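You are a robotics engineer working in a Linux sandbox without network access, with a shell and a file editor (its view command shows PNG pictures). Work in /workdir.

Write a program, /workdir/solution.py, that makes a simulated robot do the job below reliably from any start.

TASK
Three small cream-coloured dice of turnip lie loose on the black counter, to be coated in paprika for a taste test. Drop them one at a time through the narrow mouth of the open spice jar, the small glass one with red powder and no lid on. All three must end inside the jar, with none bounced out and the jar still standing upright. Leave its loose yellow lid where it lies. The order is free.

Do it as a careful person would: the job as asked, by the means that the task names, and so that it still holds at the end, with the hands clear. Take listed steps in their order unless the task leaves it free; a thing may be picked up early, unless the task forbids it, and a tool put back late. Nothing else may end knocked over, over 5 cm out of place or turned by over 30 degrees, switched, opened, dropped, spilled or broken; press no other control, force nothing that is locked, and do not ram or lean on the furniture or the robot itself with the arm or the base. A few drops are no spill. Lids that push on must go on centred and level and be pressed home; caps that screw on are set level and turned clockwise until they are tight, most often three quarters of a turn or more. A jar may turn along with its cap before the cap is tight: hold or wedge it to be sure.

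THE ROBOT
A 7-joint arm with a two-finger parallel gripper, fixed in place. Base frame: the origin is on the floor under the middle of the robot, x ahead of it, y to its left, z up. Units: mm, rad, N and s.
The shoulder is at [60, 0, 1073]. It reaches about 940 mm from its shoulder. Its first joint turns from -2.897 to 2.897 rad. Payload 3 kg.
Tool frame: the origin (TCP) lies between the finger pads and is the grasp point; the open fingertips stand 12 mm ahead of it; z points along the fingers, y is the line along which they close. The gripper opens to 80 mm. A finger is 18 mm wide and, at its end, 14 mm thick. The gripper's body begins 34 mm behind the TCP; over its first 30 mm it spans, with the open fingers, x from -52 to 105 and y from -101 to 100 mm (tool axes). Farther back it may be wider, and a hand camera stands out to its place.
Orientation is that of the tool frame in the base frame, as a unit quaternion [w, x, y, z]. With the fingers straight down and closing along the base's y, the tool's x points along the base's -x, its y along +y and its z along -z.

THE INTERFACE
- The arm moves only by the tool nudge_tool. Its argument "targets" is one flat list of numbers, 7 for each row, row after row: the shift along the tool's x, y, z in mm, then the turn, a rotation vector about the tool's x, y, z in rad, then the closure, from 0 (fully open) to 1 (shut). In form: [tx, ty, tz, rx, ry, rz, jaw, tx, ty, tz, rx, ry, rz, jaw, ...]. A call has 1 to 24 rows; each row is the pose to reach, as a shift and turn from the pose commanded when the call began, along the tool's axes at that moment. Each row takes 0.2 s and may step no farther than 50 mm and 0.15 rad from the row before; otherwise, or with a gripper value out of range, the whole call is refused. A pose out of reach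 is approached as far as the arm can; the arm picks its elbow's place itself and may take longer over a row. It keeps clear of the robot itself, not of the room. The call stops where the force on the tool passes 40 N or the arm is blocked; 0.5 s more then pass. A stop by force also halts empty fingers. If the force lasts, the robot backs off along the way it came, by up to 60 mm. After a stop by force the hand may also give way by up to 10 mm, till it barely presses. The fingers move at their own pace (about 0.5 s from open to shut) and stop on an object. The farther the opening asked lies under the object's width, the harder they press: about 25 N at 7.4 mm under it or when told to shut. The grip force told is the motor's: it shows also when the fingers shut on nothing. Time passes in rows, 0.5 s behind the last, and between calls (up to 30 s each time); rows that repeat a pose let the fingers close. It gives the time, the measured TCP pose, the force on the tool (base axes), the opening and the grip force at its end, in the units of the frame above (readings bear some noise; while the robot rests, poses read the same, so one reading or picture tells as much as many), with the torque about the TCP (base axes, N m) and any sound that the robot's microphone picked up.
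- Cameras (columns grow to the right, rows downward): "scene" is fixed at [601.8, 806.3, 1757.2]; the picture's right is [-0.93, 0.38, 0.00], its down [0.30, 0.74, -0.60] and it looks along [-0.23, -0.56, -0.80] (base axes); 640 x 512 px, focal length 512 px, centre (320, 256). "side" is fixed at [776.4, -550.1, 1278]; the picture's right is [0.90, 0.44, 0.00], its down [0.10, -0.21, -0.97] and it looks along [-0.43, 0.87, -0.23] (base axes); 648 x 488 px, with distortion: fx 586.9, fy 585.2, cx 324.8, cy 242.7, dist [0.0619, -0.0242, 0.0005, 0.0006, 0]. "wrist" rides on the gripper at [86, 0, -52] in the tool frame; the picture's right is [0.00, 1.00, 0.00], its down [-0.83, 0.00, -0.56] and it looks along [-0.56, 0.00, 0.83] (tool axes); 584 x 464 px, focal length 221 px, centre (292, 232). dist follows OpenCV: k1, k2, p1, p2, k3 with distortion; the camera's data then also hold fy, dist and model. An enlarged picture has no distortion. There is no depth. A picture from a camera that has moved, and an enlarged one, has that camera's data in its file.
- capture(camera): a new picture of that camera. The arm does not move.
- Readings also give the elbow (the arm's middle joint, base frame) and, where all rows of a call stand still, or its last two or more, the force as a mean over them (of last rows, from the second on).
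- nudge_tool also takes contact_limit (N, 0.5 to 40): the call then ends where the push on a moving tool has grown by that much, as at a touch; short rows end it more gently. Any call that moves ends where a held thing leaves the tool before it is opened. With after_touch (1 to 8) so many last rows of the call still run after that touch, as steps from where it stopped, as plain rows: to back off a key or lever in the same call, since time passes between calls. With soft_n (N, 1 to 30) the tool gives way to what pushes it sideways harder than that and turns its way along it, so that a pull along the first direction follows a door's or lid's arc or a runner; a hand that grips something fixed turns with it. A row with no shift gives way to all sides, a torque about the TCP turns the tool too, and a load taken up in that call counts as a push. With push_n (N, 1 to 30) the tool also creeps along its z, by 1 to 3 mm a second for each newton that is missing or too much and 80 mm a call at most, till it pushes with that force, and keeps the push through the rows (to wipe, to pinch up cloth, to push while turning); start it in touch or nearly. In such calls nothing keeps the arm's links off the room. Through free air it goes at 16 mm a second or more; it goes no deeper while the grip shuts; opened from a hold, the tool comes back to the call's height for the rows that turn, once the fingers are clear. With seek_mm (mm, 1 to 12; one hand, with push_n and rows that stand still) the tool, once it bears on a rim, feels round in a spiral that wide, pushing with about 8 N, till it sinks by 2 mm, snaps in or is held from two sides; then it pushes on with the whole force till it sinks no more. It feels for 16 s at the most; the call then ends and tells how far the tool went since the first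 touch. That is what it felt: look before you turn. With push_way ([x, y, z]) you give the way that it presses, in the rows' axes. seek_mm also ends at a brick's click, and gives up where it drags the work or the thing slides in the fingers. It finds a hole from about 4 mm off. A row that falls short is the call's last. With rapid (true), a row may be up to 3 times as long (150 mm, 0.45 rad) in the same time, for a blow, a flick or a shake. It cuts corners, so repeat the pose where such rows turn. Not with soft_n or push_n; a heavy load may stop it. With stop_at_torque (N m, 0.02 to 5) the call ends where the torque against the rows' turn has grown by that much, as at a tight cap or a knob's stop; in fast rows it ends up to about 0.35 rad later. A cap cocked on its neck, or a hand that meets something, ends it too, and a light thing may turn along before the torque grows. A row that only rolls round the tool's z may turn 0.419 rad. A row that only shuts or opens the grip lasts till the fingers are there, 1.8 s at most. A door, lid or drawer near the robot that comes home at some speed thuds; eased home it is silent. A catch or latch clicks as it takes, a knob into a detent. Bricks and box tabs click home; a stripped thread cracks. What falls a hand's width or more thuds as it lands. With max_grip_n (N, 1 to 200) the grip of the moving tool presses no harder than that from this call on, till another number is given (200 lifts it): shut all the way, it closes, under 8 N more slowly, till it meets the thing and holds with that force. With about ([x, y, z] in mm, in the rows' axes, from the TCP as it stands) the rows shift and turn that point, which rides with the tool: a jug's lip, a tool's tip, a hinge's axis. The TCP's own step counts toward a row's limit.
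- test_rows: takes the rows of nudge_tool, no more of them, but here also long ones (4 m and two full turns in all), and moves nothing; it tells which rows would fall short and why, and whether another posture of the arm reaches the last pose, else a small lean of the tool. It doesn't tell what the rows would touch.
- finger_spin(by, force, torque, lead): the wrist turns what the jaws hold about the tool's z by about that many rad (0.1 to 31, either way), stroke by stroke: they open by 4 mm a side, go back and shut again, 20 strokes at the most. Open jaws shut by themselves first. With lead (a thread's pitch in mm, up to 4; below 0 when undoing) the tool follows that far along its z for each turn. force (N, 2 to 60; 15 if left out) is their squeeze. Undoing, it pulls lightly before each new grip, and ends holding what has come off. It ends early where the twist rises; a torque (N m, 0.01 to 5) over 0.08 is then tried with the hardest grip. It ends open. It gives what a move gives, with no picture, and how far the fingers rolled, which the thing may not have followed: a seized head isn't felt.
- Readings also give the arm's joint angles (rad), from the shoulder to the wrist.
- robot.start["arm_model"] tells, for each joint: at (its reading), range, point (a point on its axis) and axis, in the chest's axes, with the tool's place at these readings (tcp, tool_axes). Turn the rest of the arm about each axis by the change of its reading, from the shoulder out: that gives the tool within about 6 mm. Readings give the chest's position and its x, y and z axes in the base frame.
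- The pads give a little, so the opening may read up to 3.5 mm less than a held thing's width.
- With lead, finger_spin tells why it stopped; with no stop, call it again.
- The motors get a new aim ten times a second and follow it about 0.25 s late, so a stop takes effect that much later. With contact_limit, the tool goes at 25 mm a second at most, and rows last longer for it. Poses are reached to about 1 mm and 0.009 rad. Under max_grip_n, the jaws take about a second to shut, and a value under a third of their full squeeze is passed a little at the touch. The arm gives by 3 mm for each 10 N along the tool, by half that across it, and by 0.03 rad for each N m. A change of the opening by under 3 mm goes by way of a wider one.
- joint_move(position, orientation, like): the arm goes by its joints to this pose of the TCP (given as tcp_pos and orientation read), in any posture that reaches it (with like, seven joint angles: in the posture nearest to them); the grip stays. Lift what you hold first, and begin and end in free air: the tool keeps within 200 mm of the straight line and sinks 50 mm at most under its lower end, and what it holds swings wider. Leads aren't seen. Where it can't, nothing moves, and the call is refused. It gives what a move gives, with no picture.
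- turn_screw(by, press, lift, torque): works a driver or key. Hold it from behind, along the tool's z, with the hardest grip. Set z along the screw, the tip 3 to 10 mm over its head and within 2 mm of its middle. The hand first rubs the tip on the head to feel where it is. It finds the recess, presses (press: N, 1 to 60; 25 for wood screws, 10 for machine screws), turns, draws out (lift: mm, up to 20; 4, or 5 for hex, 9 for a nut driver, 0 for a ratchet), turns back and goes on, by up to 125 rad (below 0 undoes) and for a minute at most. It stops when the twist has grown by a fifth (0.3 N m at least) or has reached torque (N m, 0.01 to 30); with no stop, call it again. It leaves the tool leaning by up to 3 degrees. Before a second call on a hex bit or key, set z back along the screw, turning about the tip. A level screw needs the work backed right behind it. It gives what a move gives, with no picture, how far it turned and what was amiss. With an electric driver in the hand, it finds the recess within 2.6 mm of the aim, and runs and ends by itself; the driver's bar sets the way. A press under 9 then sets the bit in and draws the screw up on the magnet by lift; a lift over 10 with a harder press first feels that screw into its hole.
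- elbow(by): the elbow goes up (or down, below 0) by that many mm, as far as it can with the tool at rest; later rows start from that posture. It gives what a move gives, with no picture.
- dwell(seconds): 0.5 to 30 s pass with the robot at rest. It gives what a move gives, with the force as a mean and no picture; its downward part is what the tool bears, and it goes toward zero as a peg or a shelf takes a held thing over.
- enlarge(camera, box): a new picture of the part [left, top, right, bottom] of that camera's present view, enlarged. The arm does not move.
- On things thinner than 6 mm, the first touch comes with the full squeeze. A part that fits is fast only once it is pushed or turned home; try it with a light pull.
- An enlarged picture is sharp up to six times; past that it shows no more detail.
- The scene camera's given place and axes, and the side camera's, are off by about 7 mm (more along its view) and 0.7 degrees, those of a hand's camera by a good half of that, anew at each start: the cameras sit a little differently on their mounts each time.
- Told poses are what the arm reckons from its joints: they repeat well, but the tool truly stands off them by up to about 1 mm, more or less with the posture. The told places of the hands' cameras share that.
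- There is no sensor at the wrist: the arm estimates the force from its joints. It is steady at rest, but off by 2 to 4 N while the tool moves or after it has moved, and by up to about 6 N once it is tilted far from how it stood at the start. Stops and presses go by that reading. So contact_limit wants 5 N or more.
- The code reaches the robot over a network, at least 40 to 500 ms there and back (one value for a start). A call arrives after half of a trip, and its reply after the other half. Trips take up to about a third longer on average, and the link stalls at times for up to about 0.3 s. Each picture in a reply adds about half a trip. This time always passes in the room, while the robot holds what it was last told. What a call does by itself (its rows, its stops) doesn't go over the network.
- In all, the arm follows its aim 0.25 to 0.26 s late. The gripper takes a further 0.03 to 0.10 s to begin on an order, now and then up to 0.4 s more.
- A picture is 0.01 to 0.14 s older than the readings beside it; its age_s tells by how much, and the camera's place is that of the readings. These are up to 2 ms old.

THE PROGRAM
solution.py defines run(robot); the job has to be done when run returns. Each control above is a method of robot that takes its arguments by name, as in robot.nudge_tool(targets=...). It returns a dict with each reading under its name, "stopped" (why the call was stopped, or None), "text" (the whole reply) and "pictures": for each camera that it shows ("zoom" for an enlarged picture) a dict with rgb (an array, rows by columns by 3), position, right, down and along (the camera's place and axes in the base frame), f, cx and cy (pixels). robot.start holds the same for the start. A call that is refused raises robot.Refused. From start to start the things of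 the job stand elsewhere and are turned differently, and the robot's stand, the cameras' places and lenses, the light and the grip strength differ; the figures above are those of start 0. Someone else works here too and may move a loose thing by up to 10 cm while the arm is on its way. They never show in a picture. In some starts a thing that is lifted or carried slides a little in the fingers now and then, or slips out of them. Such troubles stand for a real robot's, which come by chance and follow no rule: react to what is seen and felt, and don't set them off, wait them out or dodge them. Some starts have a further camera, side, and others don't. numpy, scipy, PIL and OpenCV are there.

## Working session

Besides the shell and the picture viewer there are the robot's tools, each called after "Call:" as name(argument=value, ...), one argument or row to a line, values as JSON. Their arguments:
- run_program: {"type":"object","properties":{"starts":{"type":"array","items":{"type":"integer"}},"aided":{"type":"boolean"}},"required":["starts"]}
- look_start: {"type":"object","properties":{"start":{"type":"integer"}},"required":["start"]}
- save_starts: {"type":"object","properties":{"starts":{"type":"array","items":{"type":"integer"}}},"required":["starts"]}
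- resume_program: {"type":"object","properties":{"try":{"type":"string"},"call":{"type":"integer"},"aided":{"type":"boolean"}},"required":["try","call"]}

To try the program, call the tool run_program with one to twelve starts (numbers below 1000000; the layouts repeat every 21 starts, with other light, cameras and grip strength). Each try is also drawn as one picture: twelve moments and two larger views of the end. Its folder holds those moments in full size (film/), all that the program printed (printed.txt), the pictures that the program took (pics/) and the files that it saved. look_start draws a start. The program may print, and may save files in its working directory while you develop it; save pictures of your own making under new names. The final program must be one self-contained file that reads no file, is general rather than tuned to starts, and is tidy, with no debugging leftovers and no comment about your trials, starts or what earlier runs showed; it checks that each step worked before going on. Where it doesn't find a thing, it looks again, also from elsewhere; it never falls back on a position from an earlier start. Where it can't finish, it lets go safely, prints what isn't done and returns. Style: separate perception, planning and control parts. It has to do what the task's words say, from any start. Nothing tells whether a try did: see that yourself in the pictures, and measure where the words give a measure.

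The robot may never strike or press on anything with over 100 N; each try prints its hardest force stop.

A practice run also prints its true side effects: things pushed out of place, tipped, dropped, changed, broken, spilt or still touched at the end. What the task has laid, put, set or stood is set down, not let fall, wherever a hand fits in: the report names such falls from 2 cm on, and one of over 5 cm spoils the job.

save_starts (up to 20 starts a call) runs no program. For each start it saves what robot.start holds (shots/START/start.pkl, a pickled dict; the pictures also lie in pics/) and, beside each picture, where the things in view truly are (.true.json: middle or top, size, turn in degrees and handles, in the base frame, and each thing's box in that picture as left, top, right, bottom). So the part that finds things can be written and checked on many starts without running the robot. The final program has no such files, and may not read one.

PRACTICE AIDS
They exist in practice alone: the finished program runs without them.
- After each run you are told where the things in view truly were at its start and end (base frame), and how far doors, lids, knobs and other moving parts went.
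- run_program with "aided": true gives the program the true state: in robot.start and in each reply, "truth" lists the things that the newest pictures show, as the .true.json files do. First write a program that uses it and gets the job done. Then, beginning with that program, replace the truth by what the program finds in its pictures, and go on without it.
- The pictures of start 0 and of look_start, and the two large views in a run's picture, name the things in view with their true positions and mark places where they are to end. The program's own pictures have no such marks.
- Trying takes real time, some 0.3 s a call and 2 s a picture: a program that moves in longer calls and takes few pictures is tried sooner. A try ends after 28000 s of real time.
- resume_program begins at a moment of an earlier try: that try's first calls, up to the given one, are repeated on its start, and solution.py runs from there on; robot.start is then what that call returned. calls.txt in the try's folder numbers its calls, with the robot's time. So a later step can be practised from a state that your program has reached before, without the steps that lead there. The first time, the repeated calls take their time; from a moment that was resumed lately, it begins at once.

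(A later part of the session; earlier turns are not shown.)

```bash
cd /workdir; cat build.sh; wc -l src/*.py; cat src/a_head.py src/e_ctrl.py
```

```text
#!/bin/bash
cd /workdir; cat src/a_head.py src/b_perc.py src/c_perc2.py src/d_plan.py src/e_ctrl.py > core.py
cp core.py solution.py; [ "$1" = final ] || cat src/z_debug.py >> solution.py
python3 -c "import solution"
  130 src/a_head.py
  308 src/b_perc.py
  152 src/c_perc2.py
  313 src/d_plan.py
  451 src/e_ctrl.py
   43 src/z_debug.py
 1397 total
"""Drop three turnip dice, one at a time, into the open paprika jar.

Perception  calibrates the wrist camera on the counter's speckles, finds jar and dice,
            carves each die's shape from its outlines and watches it in the fingers.
Planning    chooses viewpoints and grasps that are in reach and clear of other things.
Control     moves the arm and runs the job, checking each step before the next.

Units are mm, rad and N; places are in the base frame unless said otherwise.
"""
import itertools
from dataclasses import dataclass, field, replace
from functools import cached_property

import cv2
import numpy as np
from scipy.optimize import least_squares
from scipy.spatial import ConvexHull, HalfspaceIntersection, QhullError
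from scipy.spatial.transform import Rotation

# The things of the job. Heights are over the counter.
DICE = 3
COUNTER_Z = 910.0
DIE_MIDDLE = 8.0
DIE_TALLEST = 21.0
JAR_HEIGHT = 100.0
JAR_RADIUS = 21.5
JAR_SHOULDER = 80.0
NECK_RADIUS = 17.5
NECK_MIDDLE = 85.0
MOUTH_RADIUS = 13.5

# The robot. Places on the hand are in the tool frame.
SHOULDER = np.array([60.0, 0.0, 1073.0])
UPPER_ARM, FOREARM = 326.6, 392.8
WRIST_BACK, WRIST_OFFSET = 207.0, 88.0
ROLL_RANGE = (-1.8, 3.35)
FULL_OPENING = 80.0
FINGERTIP = 12.0
PAD_HALF_WIDTH = 9.0
PAD_HEEL = -6.0
FINGER_THICKNESS = 14.0
CAMERA_PLACE = np.array([86.4, 0.0, -52.4])
CAMERA_AXES = np.array([[0.0, 1.0, 0.0], [-0.8262, 0.0, -0.5634], [-0.5634, 0.0, 0.8262]]).T
FINGER_ROW = 0.25  # below this slope from its axis, the wrist camera sees the fingers

UP = np.array([0.0, 0.0, 1.0])


# ======================================================================================
# Geometry
# ======================================================================================

def heading(angle):
    return np.array([np.cos(angle), np.sin(angle), 0.0])


def bearing(point):
    """Direction of a point as seen from the shoulder."""
    return float(np.arctan2(point[1] - SHOULDER[1], point[0] - SHOULDER[0]))


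def flat_distance(a, b):
    return np.linalg.norm(np.asarray(a)[..., :2] - np.asarray(b)[..., :2], axis=-1)


def at_height(point, z):
    return np.array([point[0], point[1], z], float)


def plane_grid(centre, half, step):
    """Level square of points round a centre; columns run along x, rows along y."""
    ticks = np.arange(-half, half + step / 2, step)
    x, y = np.meshgrid(ticks, ticks)
    return np.stack([x, y, np.zeros_like(x)], -1) + centre


def enclosing_circle(points):
    """Centre and radius of the smallest circle round points seen from above."""
    origin = points[0, :2]
    centre, radius = cv2.minEnclosingCircle(((points[:, :2] - origin) * 100).astype(np.float32))
    return origin + np.array(centre) / 100, radius / 100


@dataclass(frozen=True)
class Pose:
    """Tool pose: fingers down, turned by yaw, then leant so that they point along lean."""
    place: np.ndarray
    yaw: float
    lean: np.ndarray = field(default_factory=lambda: np.zeros(3))

    @cached_property
    def axes(self):
        turn = Rotation.from_rotvec(np.cross(self.lean, UP)) * Rotation.from_rotvec(self.yaw * UP)
        return turn.as_matrix() * [-1.0, 1.0, -1.0]

    @staticmethod
    def from_axes(place, axes, yaw_near):
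        level = axes[:, 2] * [1.0, 1.0, 0.0]
        sine = np.linalg.norm(level)
        lean = level * np.arctan2(sine, -axes[2, 2]) / max(sine, 1e-9)
        ahead = -Rotation.from_rotvec(np.cross(UP, lean)).apply(axes[:, 0])
        turn = np.arctan2(ahead[1], ahead[0]) - yaw_near
        return Pose(np.array(place, float), yaw_near + (turn + np.pi) % (2 * np.pi) - np.pi, lean)

    def to_base(self, points):
        return self.place + points @ self.axes.T

    def to_tool(self, points):
        return (points - self.place) @ self.axes

    def at(self, place):
        return replace(self, place=np.array(place, float))

    def raised_to(self, z):
        return self.at(at_height(self.place, z))

    def swung(self, angle):
        """The same pose turned about the vertical, so that what it holds stays level."""
        return Pose(self.place, self.yaw + angle, Rotation.from_rotvec(angle * UP).apply(self.lean))

    def tipped(self, angle):
        """The same pose leant about the closing line; a positive angle raises the camera."""
        return replace(self, lean=self.lean - angle * heading(self.yaw))

    def toward(self, other, share):
        return Pose(self.place + share * (other.place - self.place),
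                    self.yaw + share * (other.yaw - self.yaw),
                    self.lean + share * (other.lean - self.lean))


# ======================================================================================
# Control
# ======================================================================================

GRIP_FORCE = 6.0
TOUCH_FORCE = 9.0
MOST_SLIDE = 0.8
MOST_ROUNDS = 16


class Setback(Exception):
    """A step didn't work; the job looks round again and carries on."""


class Arm:
    """Moves the tool between poses and takes pictures."""

    def __init__(self, robot):
        self.robot = robot
        self.reading = robot.start
        self.closure = 0.0
        self.counter_z = COUNTER_Z
        self.mount_error = np.zeros(6)
        self.aim = self._measure(bearing(robot.start["tcp_pos"]) + np.mean(ROLL_RANGE))

    def _measure(self, yaw_near):
        w, x, y, z = self.reading["orientation"]
        return Pose.from_axes(self.reading["tcp_pos"], Rotation.from_quat([x, y, z, w]).as_matrix(), yaw_near)

    @property
    def pose(self):
        return self._measure(self.aim.yaw)

    @property
    def opening(self):
        return self.reading["gripper_width"]

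    def _rows(self, poses):
        rows, last = [], np.zeros(3)
        for pose in poses:
            turn = Rotation.from_matrix(self.aim.axes.T @ pose.axes).as_rotvec()
            if np.linalg.norm(turn - last) > np.pi:
                turn *= 1 - 2 * np.pi / np.linalg.norm(turn)
            last = turn
            rows += [*self.aim.to_tool(pose.place), *turn, self.closure]
        return [float(value) for value in rows]

    def _follow(self, poses, **options):
        """Run poses as rows; the aim is kept in step with what the arm reports."""
        for first in range(0, len(poses), 22):
            part = poses[first:first + 22]
            self.reading = self.robot.nudge_tool(targets=self._rows(part), **options)
            reached = self._measure(self.aim.yaw + (part[-1].yaw - self.aim.yaw) / 2)
            miss = np.linalg.norm(reached.place - part[-1].place)
            if self.reading["stopped"] or miss > 4 or turn_between(reached, part[-1]) > 0.05:
                self.aim = reached
                raise Setback(self.reading["stopped"] or "the arm fell short of a pose")
            self.aim = part[-1].toward(reached, 0.4)

    @staticmethod
    def _line(start, goal, step):
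        length = max(np.linalg.norm(goal.place - start.place) / step, turn_between(start, goal) / 0.13)
        count = int(np.ceil(1.25 * length)) + 1
        speeds = np.minimum(1.0, np.minimum(np.arange(count) + 1, count - np.arange(count)) / (0.2 * count))
        return [start.toward(goal, share) for share in np.cumsum(speeds) / speeds.sum()]

    def _route(self, goal, step):
        """Straight up out of the things on the counter, then over them to the goal."""
        start = lifted_clear(self.aim, self.counter_z)
        rise = self._line(self.aim, start, step) if start.place[2] > self.aim.place[2] + 2 else []
        return rise + [lifted_clear(pose, self.counter_z) for pose in self._line(start, goal, step)]

    def can_reach(self, goal):
        """Whether the arm gets over a pose and then down to it."""
        route = self._route(lifted_clear(goal, self.counter_z), 40.0)
        poses = [route[k] for k in np.linspace(0, len(route) - 1, min(len(route), 20)).astype(int)]
        return "every row is in reach" in self.robot.test_rows(targets=self._rows(poses + [goal]))["text"]

    def first_reachable(self, options, pose_of=lambda option: option, tries=8):
        return next((option for option in options[:tries] if self.can_reach(pose_of(option))), None)

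    def travel(self, goal):
        self._follow(self._route(goal, 28.0 if self.closure == 1.0 else 42.0))

    def shift(self, goal, **options):
        self._follow(self._line(self.aim, goal, 25.0), **options)

    def lower(self, goal):
        """Go down to a pose, stopping at any touch."""
        self.shift(goal, contact_limit=TOUCH_FORCE)

    def settle(self, goal, tolerance):
        """Correct the tool's place till it is within a tolerance of the goal, seen from above."""
        for _ in range(6):
            if flat_distance(self.pose.place, goal.place) < tolerance:
                return
            self._follow([goal])

    def open_to(self, opening):
        self.closure = float(np.clip(1 - opening / FULL_OPENING, 0.0, 0.99))
        self._follow([self.aim] * 3)

    def grip(self):
        """Shut the fingers gently till they press and rest."""
        self.closure = 1.0
        for _ in range(5):
            before = self.opening
            self._follow([self.aim] * 4, max_grip_n=GRIP_FORCE)
            if self.reading["finger_force"] > 0.5 * GRIP_FORCE and before - self.opening < 1.0:
                return

    def holds_die(self):
        return self.closure == 1.0 and 9 < self.opening < 30

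    @property
    def lens_place(self):
        return CAMERA_PLACE + CAMERA_AXES @ self.mount_error[:3]

    def look(self):
        return View(self.robot.capture(camera="wrist")["pictures"]["wrist"], self.mount_error, self.opening)

    def look_closely(self, point, half):
        """An enlarged wrist view that spans half mm to each side of a point."""
        lens = self.robot.start["pictures"]["wrist"]
        pose = self.pose
        axes = pose.axes @ CAMERA_AXES
        view = View({**lens, "position": pose.to_base(CAMERA_PLACE), "right": axes[:, 0],
                     "down": axes[:, 1], "along": axes[:, 2]}, self.mount_error)
        size = np.array(view.rgb.shape[1::-1])
        reach = np.clip(half * view.focal * np.linalg.norm(point - view.place) / view.depth(point) ** 2, 38, 200)
        middle = np.clip(view.project(point), reach, size - reach)
        box = [int(value) for value in (*(middle - reach), *(middle + reach))]
        picture = self.robot.enlarge(camera="wrist", box=box)["pictures"]["zoom"]
        return View(picture, self.mount_error, self.opening)


class Job:
    """Looks round, takes a die, drops it in, and so on till the counter is clear."""

    def __init__(self, robot):
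        self.arm = Arm(robot)
        self.direction = self.first_direction(robot.start["pictures"])
        self.calibrated = False
        self.jar = None
        self.mouth_clear = False
        self.around = None
        self.load = None
        self.inside = 0
        self.tried_places = []
        self.tried_grasps = []
        self.regrasps = 0  # since the last die went in
        self.not_dice = []

    def first_direction(self, pictures):
        """Where the start pictures suggest that the things are."""
        views = [View(pictures["scene"]), View(pictures["wrist"], opening=self.arm.opening)]
        jar = find_jar(views[:1], COUNTER_Z)
        if jar is not None:
            return bearing(jar)
        spots = [spot for view in views for spot in pale_spots(view, COUNTER_Z)]
        return bearing(np.median(spots, 0) if spots else self.arm.pose.place)

    # ---- Looking round ----

    def views_from(self, poses):
        views = []
        for pose in poses:
            reachable = self.arm.first_reachable([pose, pose.swung(0.6), pose.swung(-0.6)])
            if reachable is not None:
                self.arm.travel(reachable)
                views.append(self.arm.look())
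        return views

    def locate_jar(self, views):
        jar = find_jar(views, self.arm.counter_z) if views else None
        if jar is None:
            raise Setback("the jar is not in sight")
        if self.jar is None or flat_distance(jar, self.jar) > 15:
            self.jar, self.mouth_clear = jar, False
        self.direction = bearing(self.jar)

    def survey(self, thorough):
        """Find the jar and the dice afresh; returns the dice's places."""
        arm = self.arm
        arm.open_to(FULL_OPENING)
        spread = [-0.4, 0.0, 0.4] if bearing(arm.pose.place) < self.direction else [0.4, 0.0, -0.4]
        poses = survey_poses(self.direction, arm.counter_z, spread)
        if thorough:
            wider = np.linspace(-0.7, 0.7, 5) * np.sign(spread[0])
            poses += survey_poses(self.direction, arm.counter_z, wider, 560.0, 300.0, 0.25)
        views = self.views_from(poses)
        self.locate_jar(views)
        if not self.calibrated:
            views += self.views_from(calibration_poses(self.jar))
            self.calibrate(views)
        self.around = Surroundings(views, self.jar)
        return [place for place in find_dice(views, arm.counter_z) if self.around.inset(place) > -5
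                and sum(flat_distance(place, other) < 12 for other in self.not_dice) < 2]

    def calibrate(self, views):
        found = calibrate(views, SHOULDER + 570 * heading(self.direction))
        if found is None:
            raise Setback("the wrist camera could not be calibrated")
        self.arm.mount_error, self.arm.counter_z = found
        self.calibrated = True
        self.jar = at_height(self.jar, self.arm.counter_z)

    def go_to_see(self, target, toward_eye, most_crowding=np.inf):
        arm = self.arm
        options = viewpoints(target, toward_eye, arm.aim, self.around, arm.lens_place, arm.holds_die())
        pose = arm.first_reachable([pose for crowd, pose in options if crowd <= most_crowding], tries=4)
        if pose is not None:
            arm.travel(pose)
        return pose is not None

    def measure_jar(self):
        """Look down the jar's neck till the camera is over its axis; returns a die lodged there, if any."""
        self.mouth_clear = False
        for _ in range(4):
            rim = self.jar + JAR_HEIGHT * UP
            if not self.go_to_see(rim, UP):
                raise Setback("the jar is out of reach")
            view = self.arm.look_closely(rim, 28)
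            axis = jar_axis(view, self.jar)
            if axis is None:
                self.locate_jar(self.views_from(lookout_poses(self.jar, self.arm.aim.yaw)))
                continue
            self.jar = axis
            if flat_distance(axis, view.place) < 4:
                lodged = die_in_mouth(view, axis)
                self.mouth_clear = lodged is None
                return lodged
        raise Setback("the jar's mouth could not be measured")

    def hover(self, pose):
        """Go over a pose; returns whether the jar still stands where it was measured."""
        over = lifted_clear(pose, self.arm.counter_z)
        self.arm.travel(over)
        if jar_seems_moved(self.arm.look(), self.jar):
            before = self.jar
            self.measure_jar()
            if flat_distance(before, self.jar) > 1.5:
                return False
            self.arm.travel(over)
        return True

    def study_die(self, place):
        """Outline a die from above and from three sides; returns the sightings and the die."""
        arm, sightings, done = self.arm, [], []
        waiting = [UP] + slant_directions(place, self.jar)
        misses = 0
        while waiting and len(sightings) < 4 and misses < 4:
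            gaps = [min([np.linalg.norm(way - other) for other in done], default=0) for way in waiting]
            toward_eye = waiting.pop(int(np.argmax(np.round(gaps, 2))))
            if not self.go_to_see(place, toward_eye, 4.0 if done else np.inf):
                continue
            view = arm.look_closely(place, 26)
            outline = die_outline(view, place)
            if outline is None:
                misses += 1
                continue
            if not sightings:
                place = outline_centre(view, outline, place[2])
                self.around.add(arm.look())
            sightings.append((view, outline))
            done.append(toward_eye)
        die = carve_die(sightings, place, arm.counter_z) if len(sightings) > 1 else None
        if die is None:
            self.not_dice.append(place)
            raise Setback("a close look shows no die there")
        return sightings, die

    # ---- Taking a die ----

    def reach_for(self, grasps):
        """Lower the open fingers round a die, by the best grasp that is in reach; returns its pose."""
        arm = self.arm
        grasp = arm.first_reachable(grasps, lambda grasp: grasp.pose, tries=20)
        if grasp is None:
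            raise Setback("no grasp is in reach and clear")
        if not self.hover(grasp.pose):
            raise Setback("the jar has been moved")
        self.tried_grasps.append(grasp.pose)
        arm.open_to(grasp.opening)
        arm.lower(grasp.pose)
        return grasp.pose

    def pick(self, place):
        arm = self.arm
        sightings, die = self.study_die(place)
        self.inside = min(self.inside, DICE - 1)
        pose = self.reach_for(plan_grasps(die, self.jar, self.around, self.tried_grasps))
        view = arm.look_closely(die.centre, 20)
        outline = die_outline(view, die.centre)
        if outline is not None:
            die = carve_die(sightings + [(view, outline)], die.centre, arm.counter_z)
        marks = die and edge_marks(view, die)
        if marks is None:
            raise Setback("the die is not between the fingers")
        arm.lower(fit_grasp(die, pose.yaw, -pose.lean @ heading(pose.yaw), arm.counter_z).pose)
        arm.grip()
        view = arm.look_closely(die.centre, 20)
        shift, match = marks_shift(view, marks)
        if not arm.holds_die() or match < 0.6 or np.linalg.norm(shift) > 2.0:
            arm.open_to(die.diameter + 2 * JAW_PLAY)
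            raise Setback("the die does not sit squarely in the fingers")
        slid = shift * [1, 1, 0]
        self.load = Load(arm.pose, *map(view.tool.to_tool, (die.corners + slid, base_of(die) + slid, marks + shift)))

    # ---- Dropping it in ----

    def check_load(self):
        """Follow the die's small shifts in the fingers and refuse larger ones; returns the view."""
        arm = self.arm
        if not arm.holds_die():
            raise Setback("the die has left the fingers")
        view = arm.look_closely(arm.pose.to_base(self.load.corners).mean(0), 20)
        shift, match = marks_shift(view, seen_past_rim(view, view.tool.to_base(self.load.marks), self.jar))
        x, y, z = shift @ view.tool.axes
        if np.hypot(np.hypot(x, z), y / 2) > MOST_SLIDE * (1 + 0.5 * self.regrasps) or match < 0.5:
            self.regrasps += 1
            raise Setback("the die has shifted in the fingers")
        self.load = self.load.moved(np.array([x, y, z]))
        return view

    def carry_to_mouth(self):
        """Bring the die over the jar; returns the pose in which to let go."""
        arm = self.arm
        for _ in range(3):
            if self.measure_jar() is not None:
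                raise Setback("the jar's mouth is blocked")
            release = arm.first_reachable(drop_poses(self.load, self.jar, arm.aim))
            if release is None:
                raise Setback("the jar's mouth is out of reach")
            if self.hover(release):
                reading_error = arm.pose.place - self.check_load().tool.place
                release = over_mouth(release, self.load, self.jar)
                return release.at(release.place + reading_error * [1, 1, 0])
        raise Setback("the jar does not stay put")

    def drop(self):
        """Lead the die into the mouth as far as the fingers allow, and let it go."""
        arm = self.arm
        release = self.carry_to_mouth()
        depth = self.jar[2] + JAR_HEIGHT - lowest(release, self.load.corners)
        poised = release.at(release.place + (depth + 1.5) * UP)
        arm.lower(poised)
        arm.settle(poised, 0.3)
        arm.lower(release)
        arm.settle(release, 0.5)
        self.check_load()
        self.mouth_clear = False
        arm.open_to(arm.opening + 12)
        self.inside += 1
        self.clear_mouth()
        self.regrasps = 0
        print(f"{self.inside} of {DICE} dice are in the jar")

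    def clear_mouth(self):
        """Look into the mouth; a lodged die is taken out for another try, or eased on if it sits deep."""
        arm = self.arm
        lodged = self.measure_jar()
        if lodged is None:
            return
        self.reach_for(mouth_grasps(lodged, self.jar))
        arm.grip()
        if arm.holds_die():
            self.inside = max(self.inside - 1, 0)
            self.load = Load(arm.pose.at(arm.pose.place - (JAR_HEIGHT - 7) * UP))
            raise Setback("a die had lodged in the mouth")
        poke = arm.first_reachable(poking_poses(self.jar))
        if poke is not None:
            arm.travel(lifted_clear(poke, arm.counter_z))
            arm.open_to(FULL_OPENING)
            arm.settle(lifted_clear(poke, arm.counter_z), 0.5)
            arm.lower(poke)
        if self.measure_jar() is not None:
            raise Setback("a die is stuck in the neck")

    # ---- Setbacks ----

    def put_down(self):
        """Set the held die on a free place of the counter."""
        arm, level = self.arm, self.load.level
        pose = arm.first_reachable(parking_poses(level, arm.pose.place, self.jar, self.around))
        if pose is None:
            raise Setback("there is no free place for the die")
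        arm.travel(lifted_clear(pose, arm.counter_z))
        try:
            arm.lower(pose.at(pose.place + 0.5 * UP))
        except Setback:
            if arm.pose.place[2] > pose.place[2] + 12:
                raise
        arm.open_to(arm.opening + 2 * JAW_PLAY)

    def clear_hand(self):
        """Empty the hand and raise it over the things."""
        arm = self.arm
        if arm.holds_die() and self.load is not None:
            self.put_down()
        self.load = None
        arm.shift(lifted_clear(arm.aim, arm.counter_z))

    # ---- The whole job ----

    def next_die(self, thorough):
        """Drop one die in; returns False if none is in sight."""
        places = self.survey(thorough)
        if not self.mouth_clear:
            self.clear_mouth()
        if not places:
            return False
        place = min(places, key=lambda p: sum(flat_distance(p, tried) < 30 for tried in self.tried_places))
        self.tried_places.append(place)
        self.pick(place)
        self.drop()
        return True

    def run(self):
        thorough = False
        for _ in range(MOST_ROUNDS):
            try:
                self.clear_hand()
                found = self.next_die(thorough)
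                if not found and (thorough or self.inside >= DICE):
                    return
                thorough = not found
            except Setback as why:
                print(f"setback: {why}")
                thorough = self.around is None

    def leave(self):
        for _ in range(3):
            try:
                return self.clear_hand()
            except Setback as why:
                print(f"setback: {why}")


def run(robot):
    job = Job(robot)
    try:
        job.run()
    except robot.Refused as why:
        print(f"the robot refused a call: {why}")
    job.leave()
    if job.inside >= DICE and job.mouth_clear:
        print("done: all three dice are in the jar")
    else:
        print(f"not done: {job.inside} of {DICE} dice were dropped in"
              + ("" if job.mouth_clear else ", and the jar's mouth was not seen clear"))
```

```bash
cd /workdir; cat src/d_plan.py src/z_debug.py
```

```text
# ======================================================================================
# Planning
# ======================================================================================

TIP_HEIGHTS = (4.0, 6.0, 8.0)  # over the counter; the higher the grip, the deeper the die enters
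TIP_OVER_RIM = 2.2
TRAVEL_HEIGHT = JAR_HEIGHT + 20.0
JAW_PLAY = 7.0  # between each open finger and the die


def box_points(xs, ys, zs, step=9.0):
    """Points on the surface of a box."""
    ticks = [np.linspace(a, b, int(np.ceil(abs(b - a) / step)) + 1) for a, b in (xs, ys, zs)]
    points = np.stack(np.meshgrid(*ticks), -1).reshape(-1, 3)
    return points[((points == points.min(0)) | (points == points.max(0))).any(1)]


def hand_body():
    palm = box_points((-1, 1), (-102, 102), (-108, -34), 12.0)
    palm[:, 0] *= np.interp(palm[:, 2], [-108, -34], [29, 20])
    housing = box_points((-52, -26), (-17, 17), (-81, -43))
    camera = box_points((-13, 13), (-13, 13), (-26, 1)) @ CAMERA_AXES.T + CAMERA_PLACE
    stalk = np.linspace([28, 0, -90], [82, 0, -67], 8)
    flange = [46 * heading(a) - z * UP for a in np.arange(0, 6.2, 0.4) for z in (108, 140, 175)]
    return np.vstack([palm, housing, camera, stalk + [0, 6, 0], stalk - [0, 6, 0], flange])


HAND_BODY = hand_body()


def finger_points(opening):
    tip = box_points((-PAD_HALF_WIDTH, PAD_HALF_WIDTH), (0, FINGER_THICKNESS), (PAD_HEEL, FINGERTIP))
    knuckle = box_points((-11, 11), (12, 27), (-34, -17), 15.0)
    finger = np.vstack([tip, knuckle]) + [0, opening / 2, 0]
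    return np.vstack([finger, finger * [1, -1, 1]])


def hand_points(opening):
    return np.vstack([finger_points(opening), HAND_BODY])


OPEN_HAND = hand_points(FULL_OPENING)


def lowest(pose, points=OPEN_HAND):
    return pose.to_base(points)[:, 2].min()


def lifted_clear(pose, counter_z):
    """The pose, raised if need be till the whole hand passes over the jar."""
    return pose.at(pose.place + UP * max(0.0, counter_z + TRAVEL_HEIGHT - lowest(pose)))


def wrist_place(pose):
    along = pose.axes[:, 2]
    behind = pose.place - WRIST_BACK * along
    inward = SHOULDER - behind
    inward -= (inward @ along) * along
    return behind + WRIST_OFFSET * inward / np.linalg.norm(inward)


def in_reach(pose):
    stretch = np.linalg.norm(wrist_place(pose) - SHOULDER)
    roll = pose.yaw - bearing(pose.place)
    return 260 < stretch < UPPER_ARM + FOREARM - 5 and ROLL_RANGE[0] < roll < ROLL_RANGE[1]


def forearm_points(pose):
    """Points along the underside of wrist and forearm, with the elbow up."""
    wrist = wrist_place(pose)
    span = np.linalg.norm(wrist - SHOULDER)
    along = (wrist - SHOULDER) / span
    ahead = min((UPPER_ARM ** 2 - FOREARM ** 2 + span ** 2) / (2 * span), UPPER_ARM)
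    side = np.cross(along, UP) / np.linalg.norm(np.cross(along, UP))
    elbow = SHOULDER + ahead * along + np.sqrt(UPPER_ARM ** 2 - ahead ** 2) * np.cross(side, along)
    line = np.vstack([np.linspace(pose.to_base(-WRIST_BACK * UP), wrist, 4), np.linspace(wrist, elbow, 14)])
    return np.vstack([line + 90 * np.sin(a) * side - 75 * np.cos(a) * UP for a in np.linspace(-1.5, 1.5, 9)])


def jar_clearance(points, jar):
    """Least distance of points from the jar."""
    radial, height = flat_distance(points, jar), points[:, 2] - jar[2]
    return min(np.hypot(np.maximum(radial - radius, 0), np.maximum(height - top, 0)).min()
               for radius, top in ((JAR_RADIUS, JAR_SHOULDER), (NECK_RADIUS, JAR_HEIGHT)))


def crowding(clearances, wanted):
    """Cost of points that are nearer to something than wanted."""
    return float((np.clip(1 - np.asarray(clearances) / wanted, 0, 1) ** 2).sum())


def leaning(place, yaw, lean):
    return Pose(np.array(place, float), yaw).tipped(lean)


def turn_between(a, b):
    return abs(a.yaw - b.yaw) + np.linalg.norm(a.lean - b.lean)


# ---- Viewpoints ----------------------------------------------------------------------

def survey_poses(direction, counter_z, spread, radius=505.0, height=380.0, lean=0.0):
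    """High poses that look outward over the counter."""
    return [leaning(at_height(SHOULDER + radius * heading(direction + turn), counter_z + height),
                    direction + turn, lean) for turn in spread]


def calibration_poses(jar):
    """Poses that see the counter round the jar with the camera turned and tilted in many ways."""
    direction = bearing(jar)
    middle = at_height(SHOULDER + 540 * heading(direction), jar[2])
    return [leaning(middle + height * UP - back * heading(direction + roll), direction + roll, lean)
            for roll, lean, height, back in ((-1.3, 0.0, 240, 40), (0.0, 0.4, 200, -40),
                                             (1.3, 0.0, 200, 20), (2.6, 0.4, 240, -20))]


def lookout_poses(jar, yaw):
    """Poses high over the jar's last place that show where it may have been put."""
    radius = min(flat_distance(jar, SHOULDER), 640.0)
    middle = at_height(SHOULDER + radius * heading(bearing(jar)), jar[2] + 240)
    return [Pose(middle + out * heading(bearing(jar)), yaw + turn) for out, turn in ((0, 0.0), (60, 0.5))]


def viewpoints(target, toward_eye, now, around, lens_place, over_counter):
    """Pairs (crowding, pose), the best first, whose camera sees a target from a given direction."""
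    counter_z, ranked = around.counter_z, []
    yaws = np.r_[now.yaw, bearing(target) + np.arange(-1.75, 3.4, 0.25)]
    for yaw, lean in itertools.product(yaws, (0.0, 0.3, 0.6, 0.8)):
        pose = leaning(np.zeros(3), yaw, lean)
        sight = -toward_eye @ pose.axes @ CAMERA_AXES
        if sight[2] <= 0 or abs(sight[0] / sight[2]) > 1.0 or not -0.75 < sight[1] / sight[2] < 0.12:
            continue
        eye = pose.to_base(lens_place)
        eye_z = counter_z + TRAVEL_HEIGHT + eye[2] - lowest(pose)
        distance = max((eye_z - target[2]) / toward_eye[2], 110.0)
        pose = pose.at(target + distance * toward_eye - eye)
        if not in_reach(pose):
            continue
        crowd = crowding(around.clearance(pose.to_base(HAND_BODY[::3])), 15.0)
        cost = turn_between(pose, now) + 1.5 * lean + 0.1 * crowd
        if over_counter:
            cost += 3 * crowding(around.inset(pose.place), 60.0)
        ranked.append((cost, crowd, pose))
    ranked.sort(key=lambda entry: entry[0])
    return [(crowd, pose) for _, crowd, pose in ranked]


def jar_in_sightline(target, toward_eye, jar):
    line = target + np.arange(-20.0, 160.0, 4.0)[:, None] * toward_eye
    return jar_clearance(line, jar) < 15


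def slant_directions(target, jar):
    """Directions from which to see a die's sides, starting on the robot's side."""
    turns = np.radians([180, 150, 210, 120, 240, 90, 270, 60, 300])
    directions = [0.62 * heading(bearing(target) + turn) + 0.785 * UP for turn in turns]
    return [direction for direction in directions if not jar_in_sightline(target, direction, jar)]


# ---- Grasps --------------------------------------------------------------------------

@dataclass
class Grasp:
    pose: Pose
    width: float
    cost: float

    @property
    def opening(self):
        return self.width + 2 * JAW_PLAY


PAD = np.array([[x, 0.0, z] for x in np.arange(-PAD_HALF_WIDTH, PAD_HALF_WIDTH + 0.5)
                for z in np.arange(PAD_HEEL, FINGERTIP + 0.5)])


def place_pads(die, yaw, lean, tip_z):
    """Centre the pads on a die: the pose, the width between them and the area that they bear on."""
    pose = leaning(np.zeros(3), yaw, lean)
    pad = pose.to_base(PAD)
    heights = pad[:, 2] - pad[:, 2].min()
    pose = pose.at(at_height(die.centre - pad[heights < 7].mean(0), tip_z - pad[:, 2].min()))
    closing = pose.axes[:, 1]
    slope = die.faces[:, :3] @ closing
    slope[abs(slope) < 1e-6] = 1e-6
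    crossing = -(pose.to_base(PAD) @ die.faces[:, :3].T + die.faces[:, 3]) / slope
    left, right = crossing[:, slope < 0].max(1), crossing[:, slope > 0].min(1)
    meets = right > left
    if not meets.any():
        return pose, die.diameter, 0.0
    width = right[meets].max() - left[meets].min()
    middle = (right[meets].max() + left[meets].min()) / 2
    area = np.exp(-(width - (right - left)[meets & (heights < 9)]) / 1.2).sum()
    return pose.at(pose.place + middle * closing), width, area


def fit_grasp(die, yaw, lean, counter_z):
    """The grasp at the best height; its cost is low where the pads meet broad, parallel sides."""
    options = [(tip, *place_pads(die, yaw, lean, counter_z + tip)) for tip in TIP_HEIGHTS]
    widest = max(width for _, _, width, _ in options)
    tightness = np.interp(2 * MOUTH_RADIUS - die.diameter, [1.3, 2.5], [1.0, 0.15])
    return min((Grasp(pose, width, 0.35 * widest - np.log(0.5 + area) - 0.3 * tightness * tip)
                for tip, pose, width, area in options), key=lambda grasp: grasp.cost)


def plan_grasps(die, jar, around, tried):
    """Grasps, the best first, that keep the hand off jar, counter and clutter and differ from tried poses."""
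    counter_z, grasps = around.counter_z, []
    tried = np.array([pose.yaw for pose in tried if flat_distance(pose.place, die.centre) < 25])
    yaws = bearing(die.centre) + np.arange(*ROLL_RANGE, np.radians(4))
    for yaw, lean in itertools.product(yaws, np.radians([0, -10, 10, -20, 20, 30, 38, 44, 49])):
        if not in_reach(leaning(die.centre - 10 * heading(bearing(die.centre)), yaw, lean)):
            continue
        grasp = fit_grasp(die, yaw, lean, counter_z)
        if not in_reach(grasp.pose) or not in_reach(lifted_clear(grasp.pose, counter_z)):
            continue
        fingers = grasp.pose.to_base(finger_points(grasp.opening))
        body = grasp.pose.to_base(HAND_BODY)
        arm = forearm_points(grasp.pose)
        gap = jar_clearance(np.vstack([fingers, body, arm]), jar)
        if gap < 5 or body[:, 2].min() < counter_z + 5 or arm[:, 2].min() < counter_z + 15:
            continue
        body = body[flat_distance(body, jar) > 45]
        fingers = fingers[flat_distance(fingers, die.centre) > 20]
        grasp.cost += (1.6 * abs(lean) + 3.0 * crowding(gap, 22.0)
                       + 0.05 * crowding(around.clearance(body), 18.0)
                       + 0.5 * crowding(around.clearance(fingers), 5.0)
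                       + 0.1 * abs(yaw - bearing(die.centre) - 0.4)
                       + 1.5 * (abs(tried - yaw) < 0.25).sum())
        grasps.append(grasp)
    return sorted(grasps, key=lambda grasp: grasp.cost)


def mouth_grasps(die, jar):
    """Grasps, the best first, of a die that has lodged in the mouth."""
    grasps = []
    yaws = bearing(jar) + np.arange(*ROLL_RANGE, np.radians(4))
    for yaw, lean in itertools.product(yaws, (0.0, 0.3, 0.6)):
        pose, width, area = place_pads(die, yaw, lean, jar[2] + JAR_HEIGHT + TIP_OVER_RIM)
        if in_reach(pose) and in_reach(lifted_clear(pose, jar[2])):
            cost = 0.35 * width - np.log(0.5 + area) + 4 * lean + 0.1 * abs(yaw - bearing(jar) - 0.4)
            grasps.append(Grasp(pose, width, cost))
    return sorted(grasps, key=lambda grasp: grasp.cost)


def poking_poses(jar):
    """Poses with one finger of the open hand down the jar's neck."""
    fingertip = np.array([0.0, (FULL_OPENING + FINGER_THICKNESS) / 2, FINGERTIP])
    poses = [Pose(np.zeros(3), bearing(jar) + roll) for roll in (0.0, 1.5, -1.5)]
    return [pose.at(jar + (JAR_HEIGHT - 12) * UP - pose.to_base(fingertip * [1, side, 1]))
            for pose in poses for side in (1, -1)]


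# ---- Letting go ----------------------------------------------------------------------

@dataclass
class Load:
    """The die in the fingers; its points are in the tool frame."""
    level: Pose  # a pose in which it lies flat on the counter
    corners: np.ndarray = None
    base: np.ndarray = None
    marks: np.ndarray = None

    def moved(self, shift):
        return Load(self.level, self.corners + shift, self.base + shift, self.marks + shift)


def over_mouth(pose, load, jar):
    """Shift a pose till the die, and its base most of all, is centred in the mouth, fingertips just over it."""
    whole, base = (enclosing_circle(pose.to_base(points))[0] for points in (load.corners, load.base))
    rise = jar[2] + JAR_HEIGHT + TIP_OVER_RIM - lowest(pose, PAD)
    return pose.at(pose.place + np.r_[jar[:2] - (0.3 * whole + 0.7 * base), rise])


def wedging_risk(pose, load):
    """By how much the die outgrows the mouth if it tips a little either way as it goes in."""
    radius = max(enclosing_circle(pose.tipped(tip).to_base(load.corners))[1] for tip in (-0.14, 0.0, 0.14))
    return max(2 * (radius - MOUTH_RADIUS) + 0.8, 0.0)


def drop_poses(load, jar, now):
    """Release poses, the best first; the die is tipped the way that it passes the neck most easily."""
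    ranked = []
    yaws = np.r_[now.yaw, bearing(jar) + np.arange(-1.75, 3.4, 0.25)]
    for tip in (0.0, -0.07, 0.07, -0.14, 0.14, -0.3, 0.3):
        tipped = load.level.tipped(tip)
        cost = 6 * wedging_risk(tipped, load) + 8 * abs(tip) + 30 * tip ** 2
        for yaw in yaws:
            pose = over_mouth(tipped.swung(yaw - tipped.yaw), load, jar)
            if in_reach(pose) and in_reach(lifted_clear(pose, jar[2])):
                ranked.append((cost + abs(yaw - now.yaw), pose))
    return [pose for _, pose in sorted(ranked, key=lambda entry: entry[0])]


def parking_poses(level, near, jar, around):
    """Poses, the best first, that set the held die down where it is easy to take from any side."""
    spots = plane_grid(at_height(near, around.counter_z + DIE_MIDDLE), 300, 15.0).reshape(-1, 3)
    spots = spots[(around.inset(spots) > 45) & (flat_distance(spots, jar) > 90)]
    cost = (flat_distance(spots, near) + 4 * np.maximum(0, flat_distance(spots, SHOULDER) - 700)
            + 3 * np.maximum(0, 150 - flat_distance(spots, jar))
            + 3 * np.maximum(0, 80 - around.inset(spots))
            + 8 * np.maximum(0, 60 - around.clearance(spots)))
    ranked, hand = [], hand_points(45.0)
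    for k, turn in itertools.product(np.argsort(cost)[:40], (0.0, 0.8, -0.8, 1.6, -1.6)):
        pose = level.swung(bearing(spots[k]) - bearing(level.place) + turn)
        pose = pose.at(at_height(spots[k], level.place[2]))
        points = pose.to_base(hand)
        if in_reach(pose) and jar_clearance(np.vstack([points, forearm_points(pose)]), jar) > 15:
            points = points[flat_distance(points, jar) > 45]
            ranked.append((cost[k] + 30 * abs(turn) + 5 * crowding(around.clearance(points), 18.0), pose))
    return [pose for _, pose in sorted(ranked, key=lambda entry: entry[0])]




# ---- debugging
import pickle as _pk, sys as _sys
_LOG=[]
def _wrap(cls,name,note):
    f=getattr(cls,name)
    def g(self,*a,**k):
        r=f(self,*a,**k); note(self,r,*a,**k); return r
    setattr(cls,name,g)
def _wf(name,note):
    f=globals()[name]
    def g(*a,**k):
        r=f(*a,**k); note(r,*a,**k); return r
    globals()[name]=g
def _pic(self,r,*a,**k):
    _LOG.append(dict(kind='pic',who=_sys._getframe(2).f_code.co_name,zoom=r.focal>300,t=self.reading['t'],
        pic=dict(rgb=cv2.imencode('.png',r.rgb)[1],f=r.focal,cx=r.centre[0]+.5,cy=r.centre[1]+.5,position=r.told_place,right=r.told_axes[:,0],down=r.told_axes[:,1],along=r.told_axes[:,2]),
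        err=self.mount_error,z=self.counter_z,pose=(self.pose.place,self.pose.yaw,self.pose.lean),w=self.opening,closure=self.closure,args=a))
_wrap(Arm,'look',_pic); _wrap(Arm,'look_closely',_pic)
_wrap(Job,'calibrate',lambda s,r,*a: print('  cal',s.arm.mount_error[:3].round(1),np.degrees(s.arm.mount_error[3:]).round(2),round(s.arm.counter_z,2)))
_wrap(Job,'survey',lambda s,r,*a: print('  survey t',s.arm.reading['t'],'jar',s.jar[:2].round(),[p[:2].round().tolist() for p in r]))
def _cv(r,si,*a):
    if r is not None: _LOG.append(dict(kind='die',corners=r.corners,faces=r.faces,centre=r.centre,n=len(si)))
    print('  carve',len(si),None if r is None else (r.centre[:2].round(1).tolist(),round(r.diameter,1)))
_wf('carve_die',_cv)
def _cs(r,v,c,*a): print('  shift',(r[0]@v.tool.axes).round(2),'match',round(r[1],2),'w',v.opening); _LOG.append(dict(kind='shift',contour=c[:,0],r=r))
_wf('marks_shift',_cs)
_wf('edge_marks',lambda r,*a: print('  marks',None if r is None else len(r)))
_wrap(Job,'carry_to_mouth',lambda s,r: print('  tip',round(np.degrees(-r.lean@heading(r.yaw)+s.load.level.lean@heading(s.load.level.yaw))),'risk',round(wedging_risk(s.load.level,s.load),2),round(wedging_risk(r,s.load),2),'depth',round(s.jar[2]+100-lowest(r,s.load.base),1)))
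def _jm(r,v,j):
    _LOG.append(dict(kind='moved',jar=j,r=r))
    if r: print('  jar seems moved')
_wf('jar_seems_moved',_jm)
def _gr(s,r):
    p=s.pose; print('  grip w',s.opening,'F',s.reading['finger_force'],'roll',round(np.degrees(p.yaw-bearing(p.place))),'lean',round(np.degrees(-p.lean@heading(p.yaw))),'tip',round(lowest(p,PAD)-s.counter_z,1),'t',s.reading['t'])
_wrap(Arm,'grip',_gr)
_wrap(Arm,'settle',lambda s,r,g,tol: print('  settle',g.to_tool(s.pose.place).round(2),'t',s.reading['t']))
_wrap(Arm,'can_reach',lambda s,r,g: r or print('  unreachable',g.place.round(),round(np.degrees(g.yaw-bearing(g.place))),np.degrees(g.lean).round()))
_run=run
def run(robot):
    try: _run(robot)
    finally: _pk.dump(_LOG,open('log.pkl','wb'))
```

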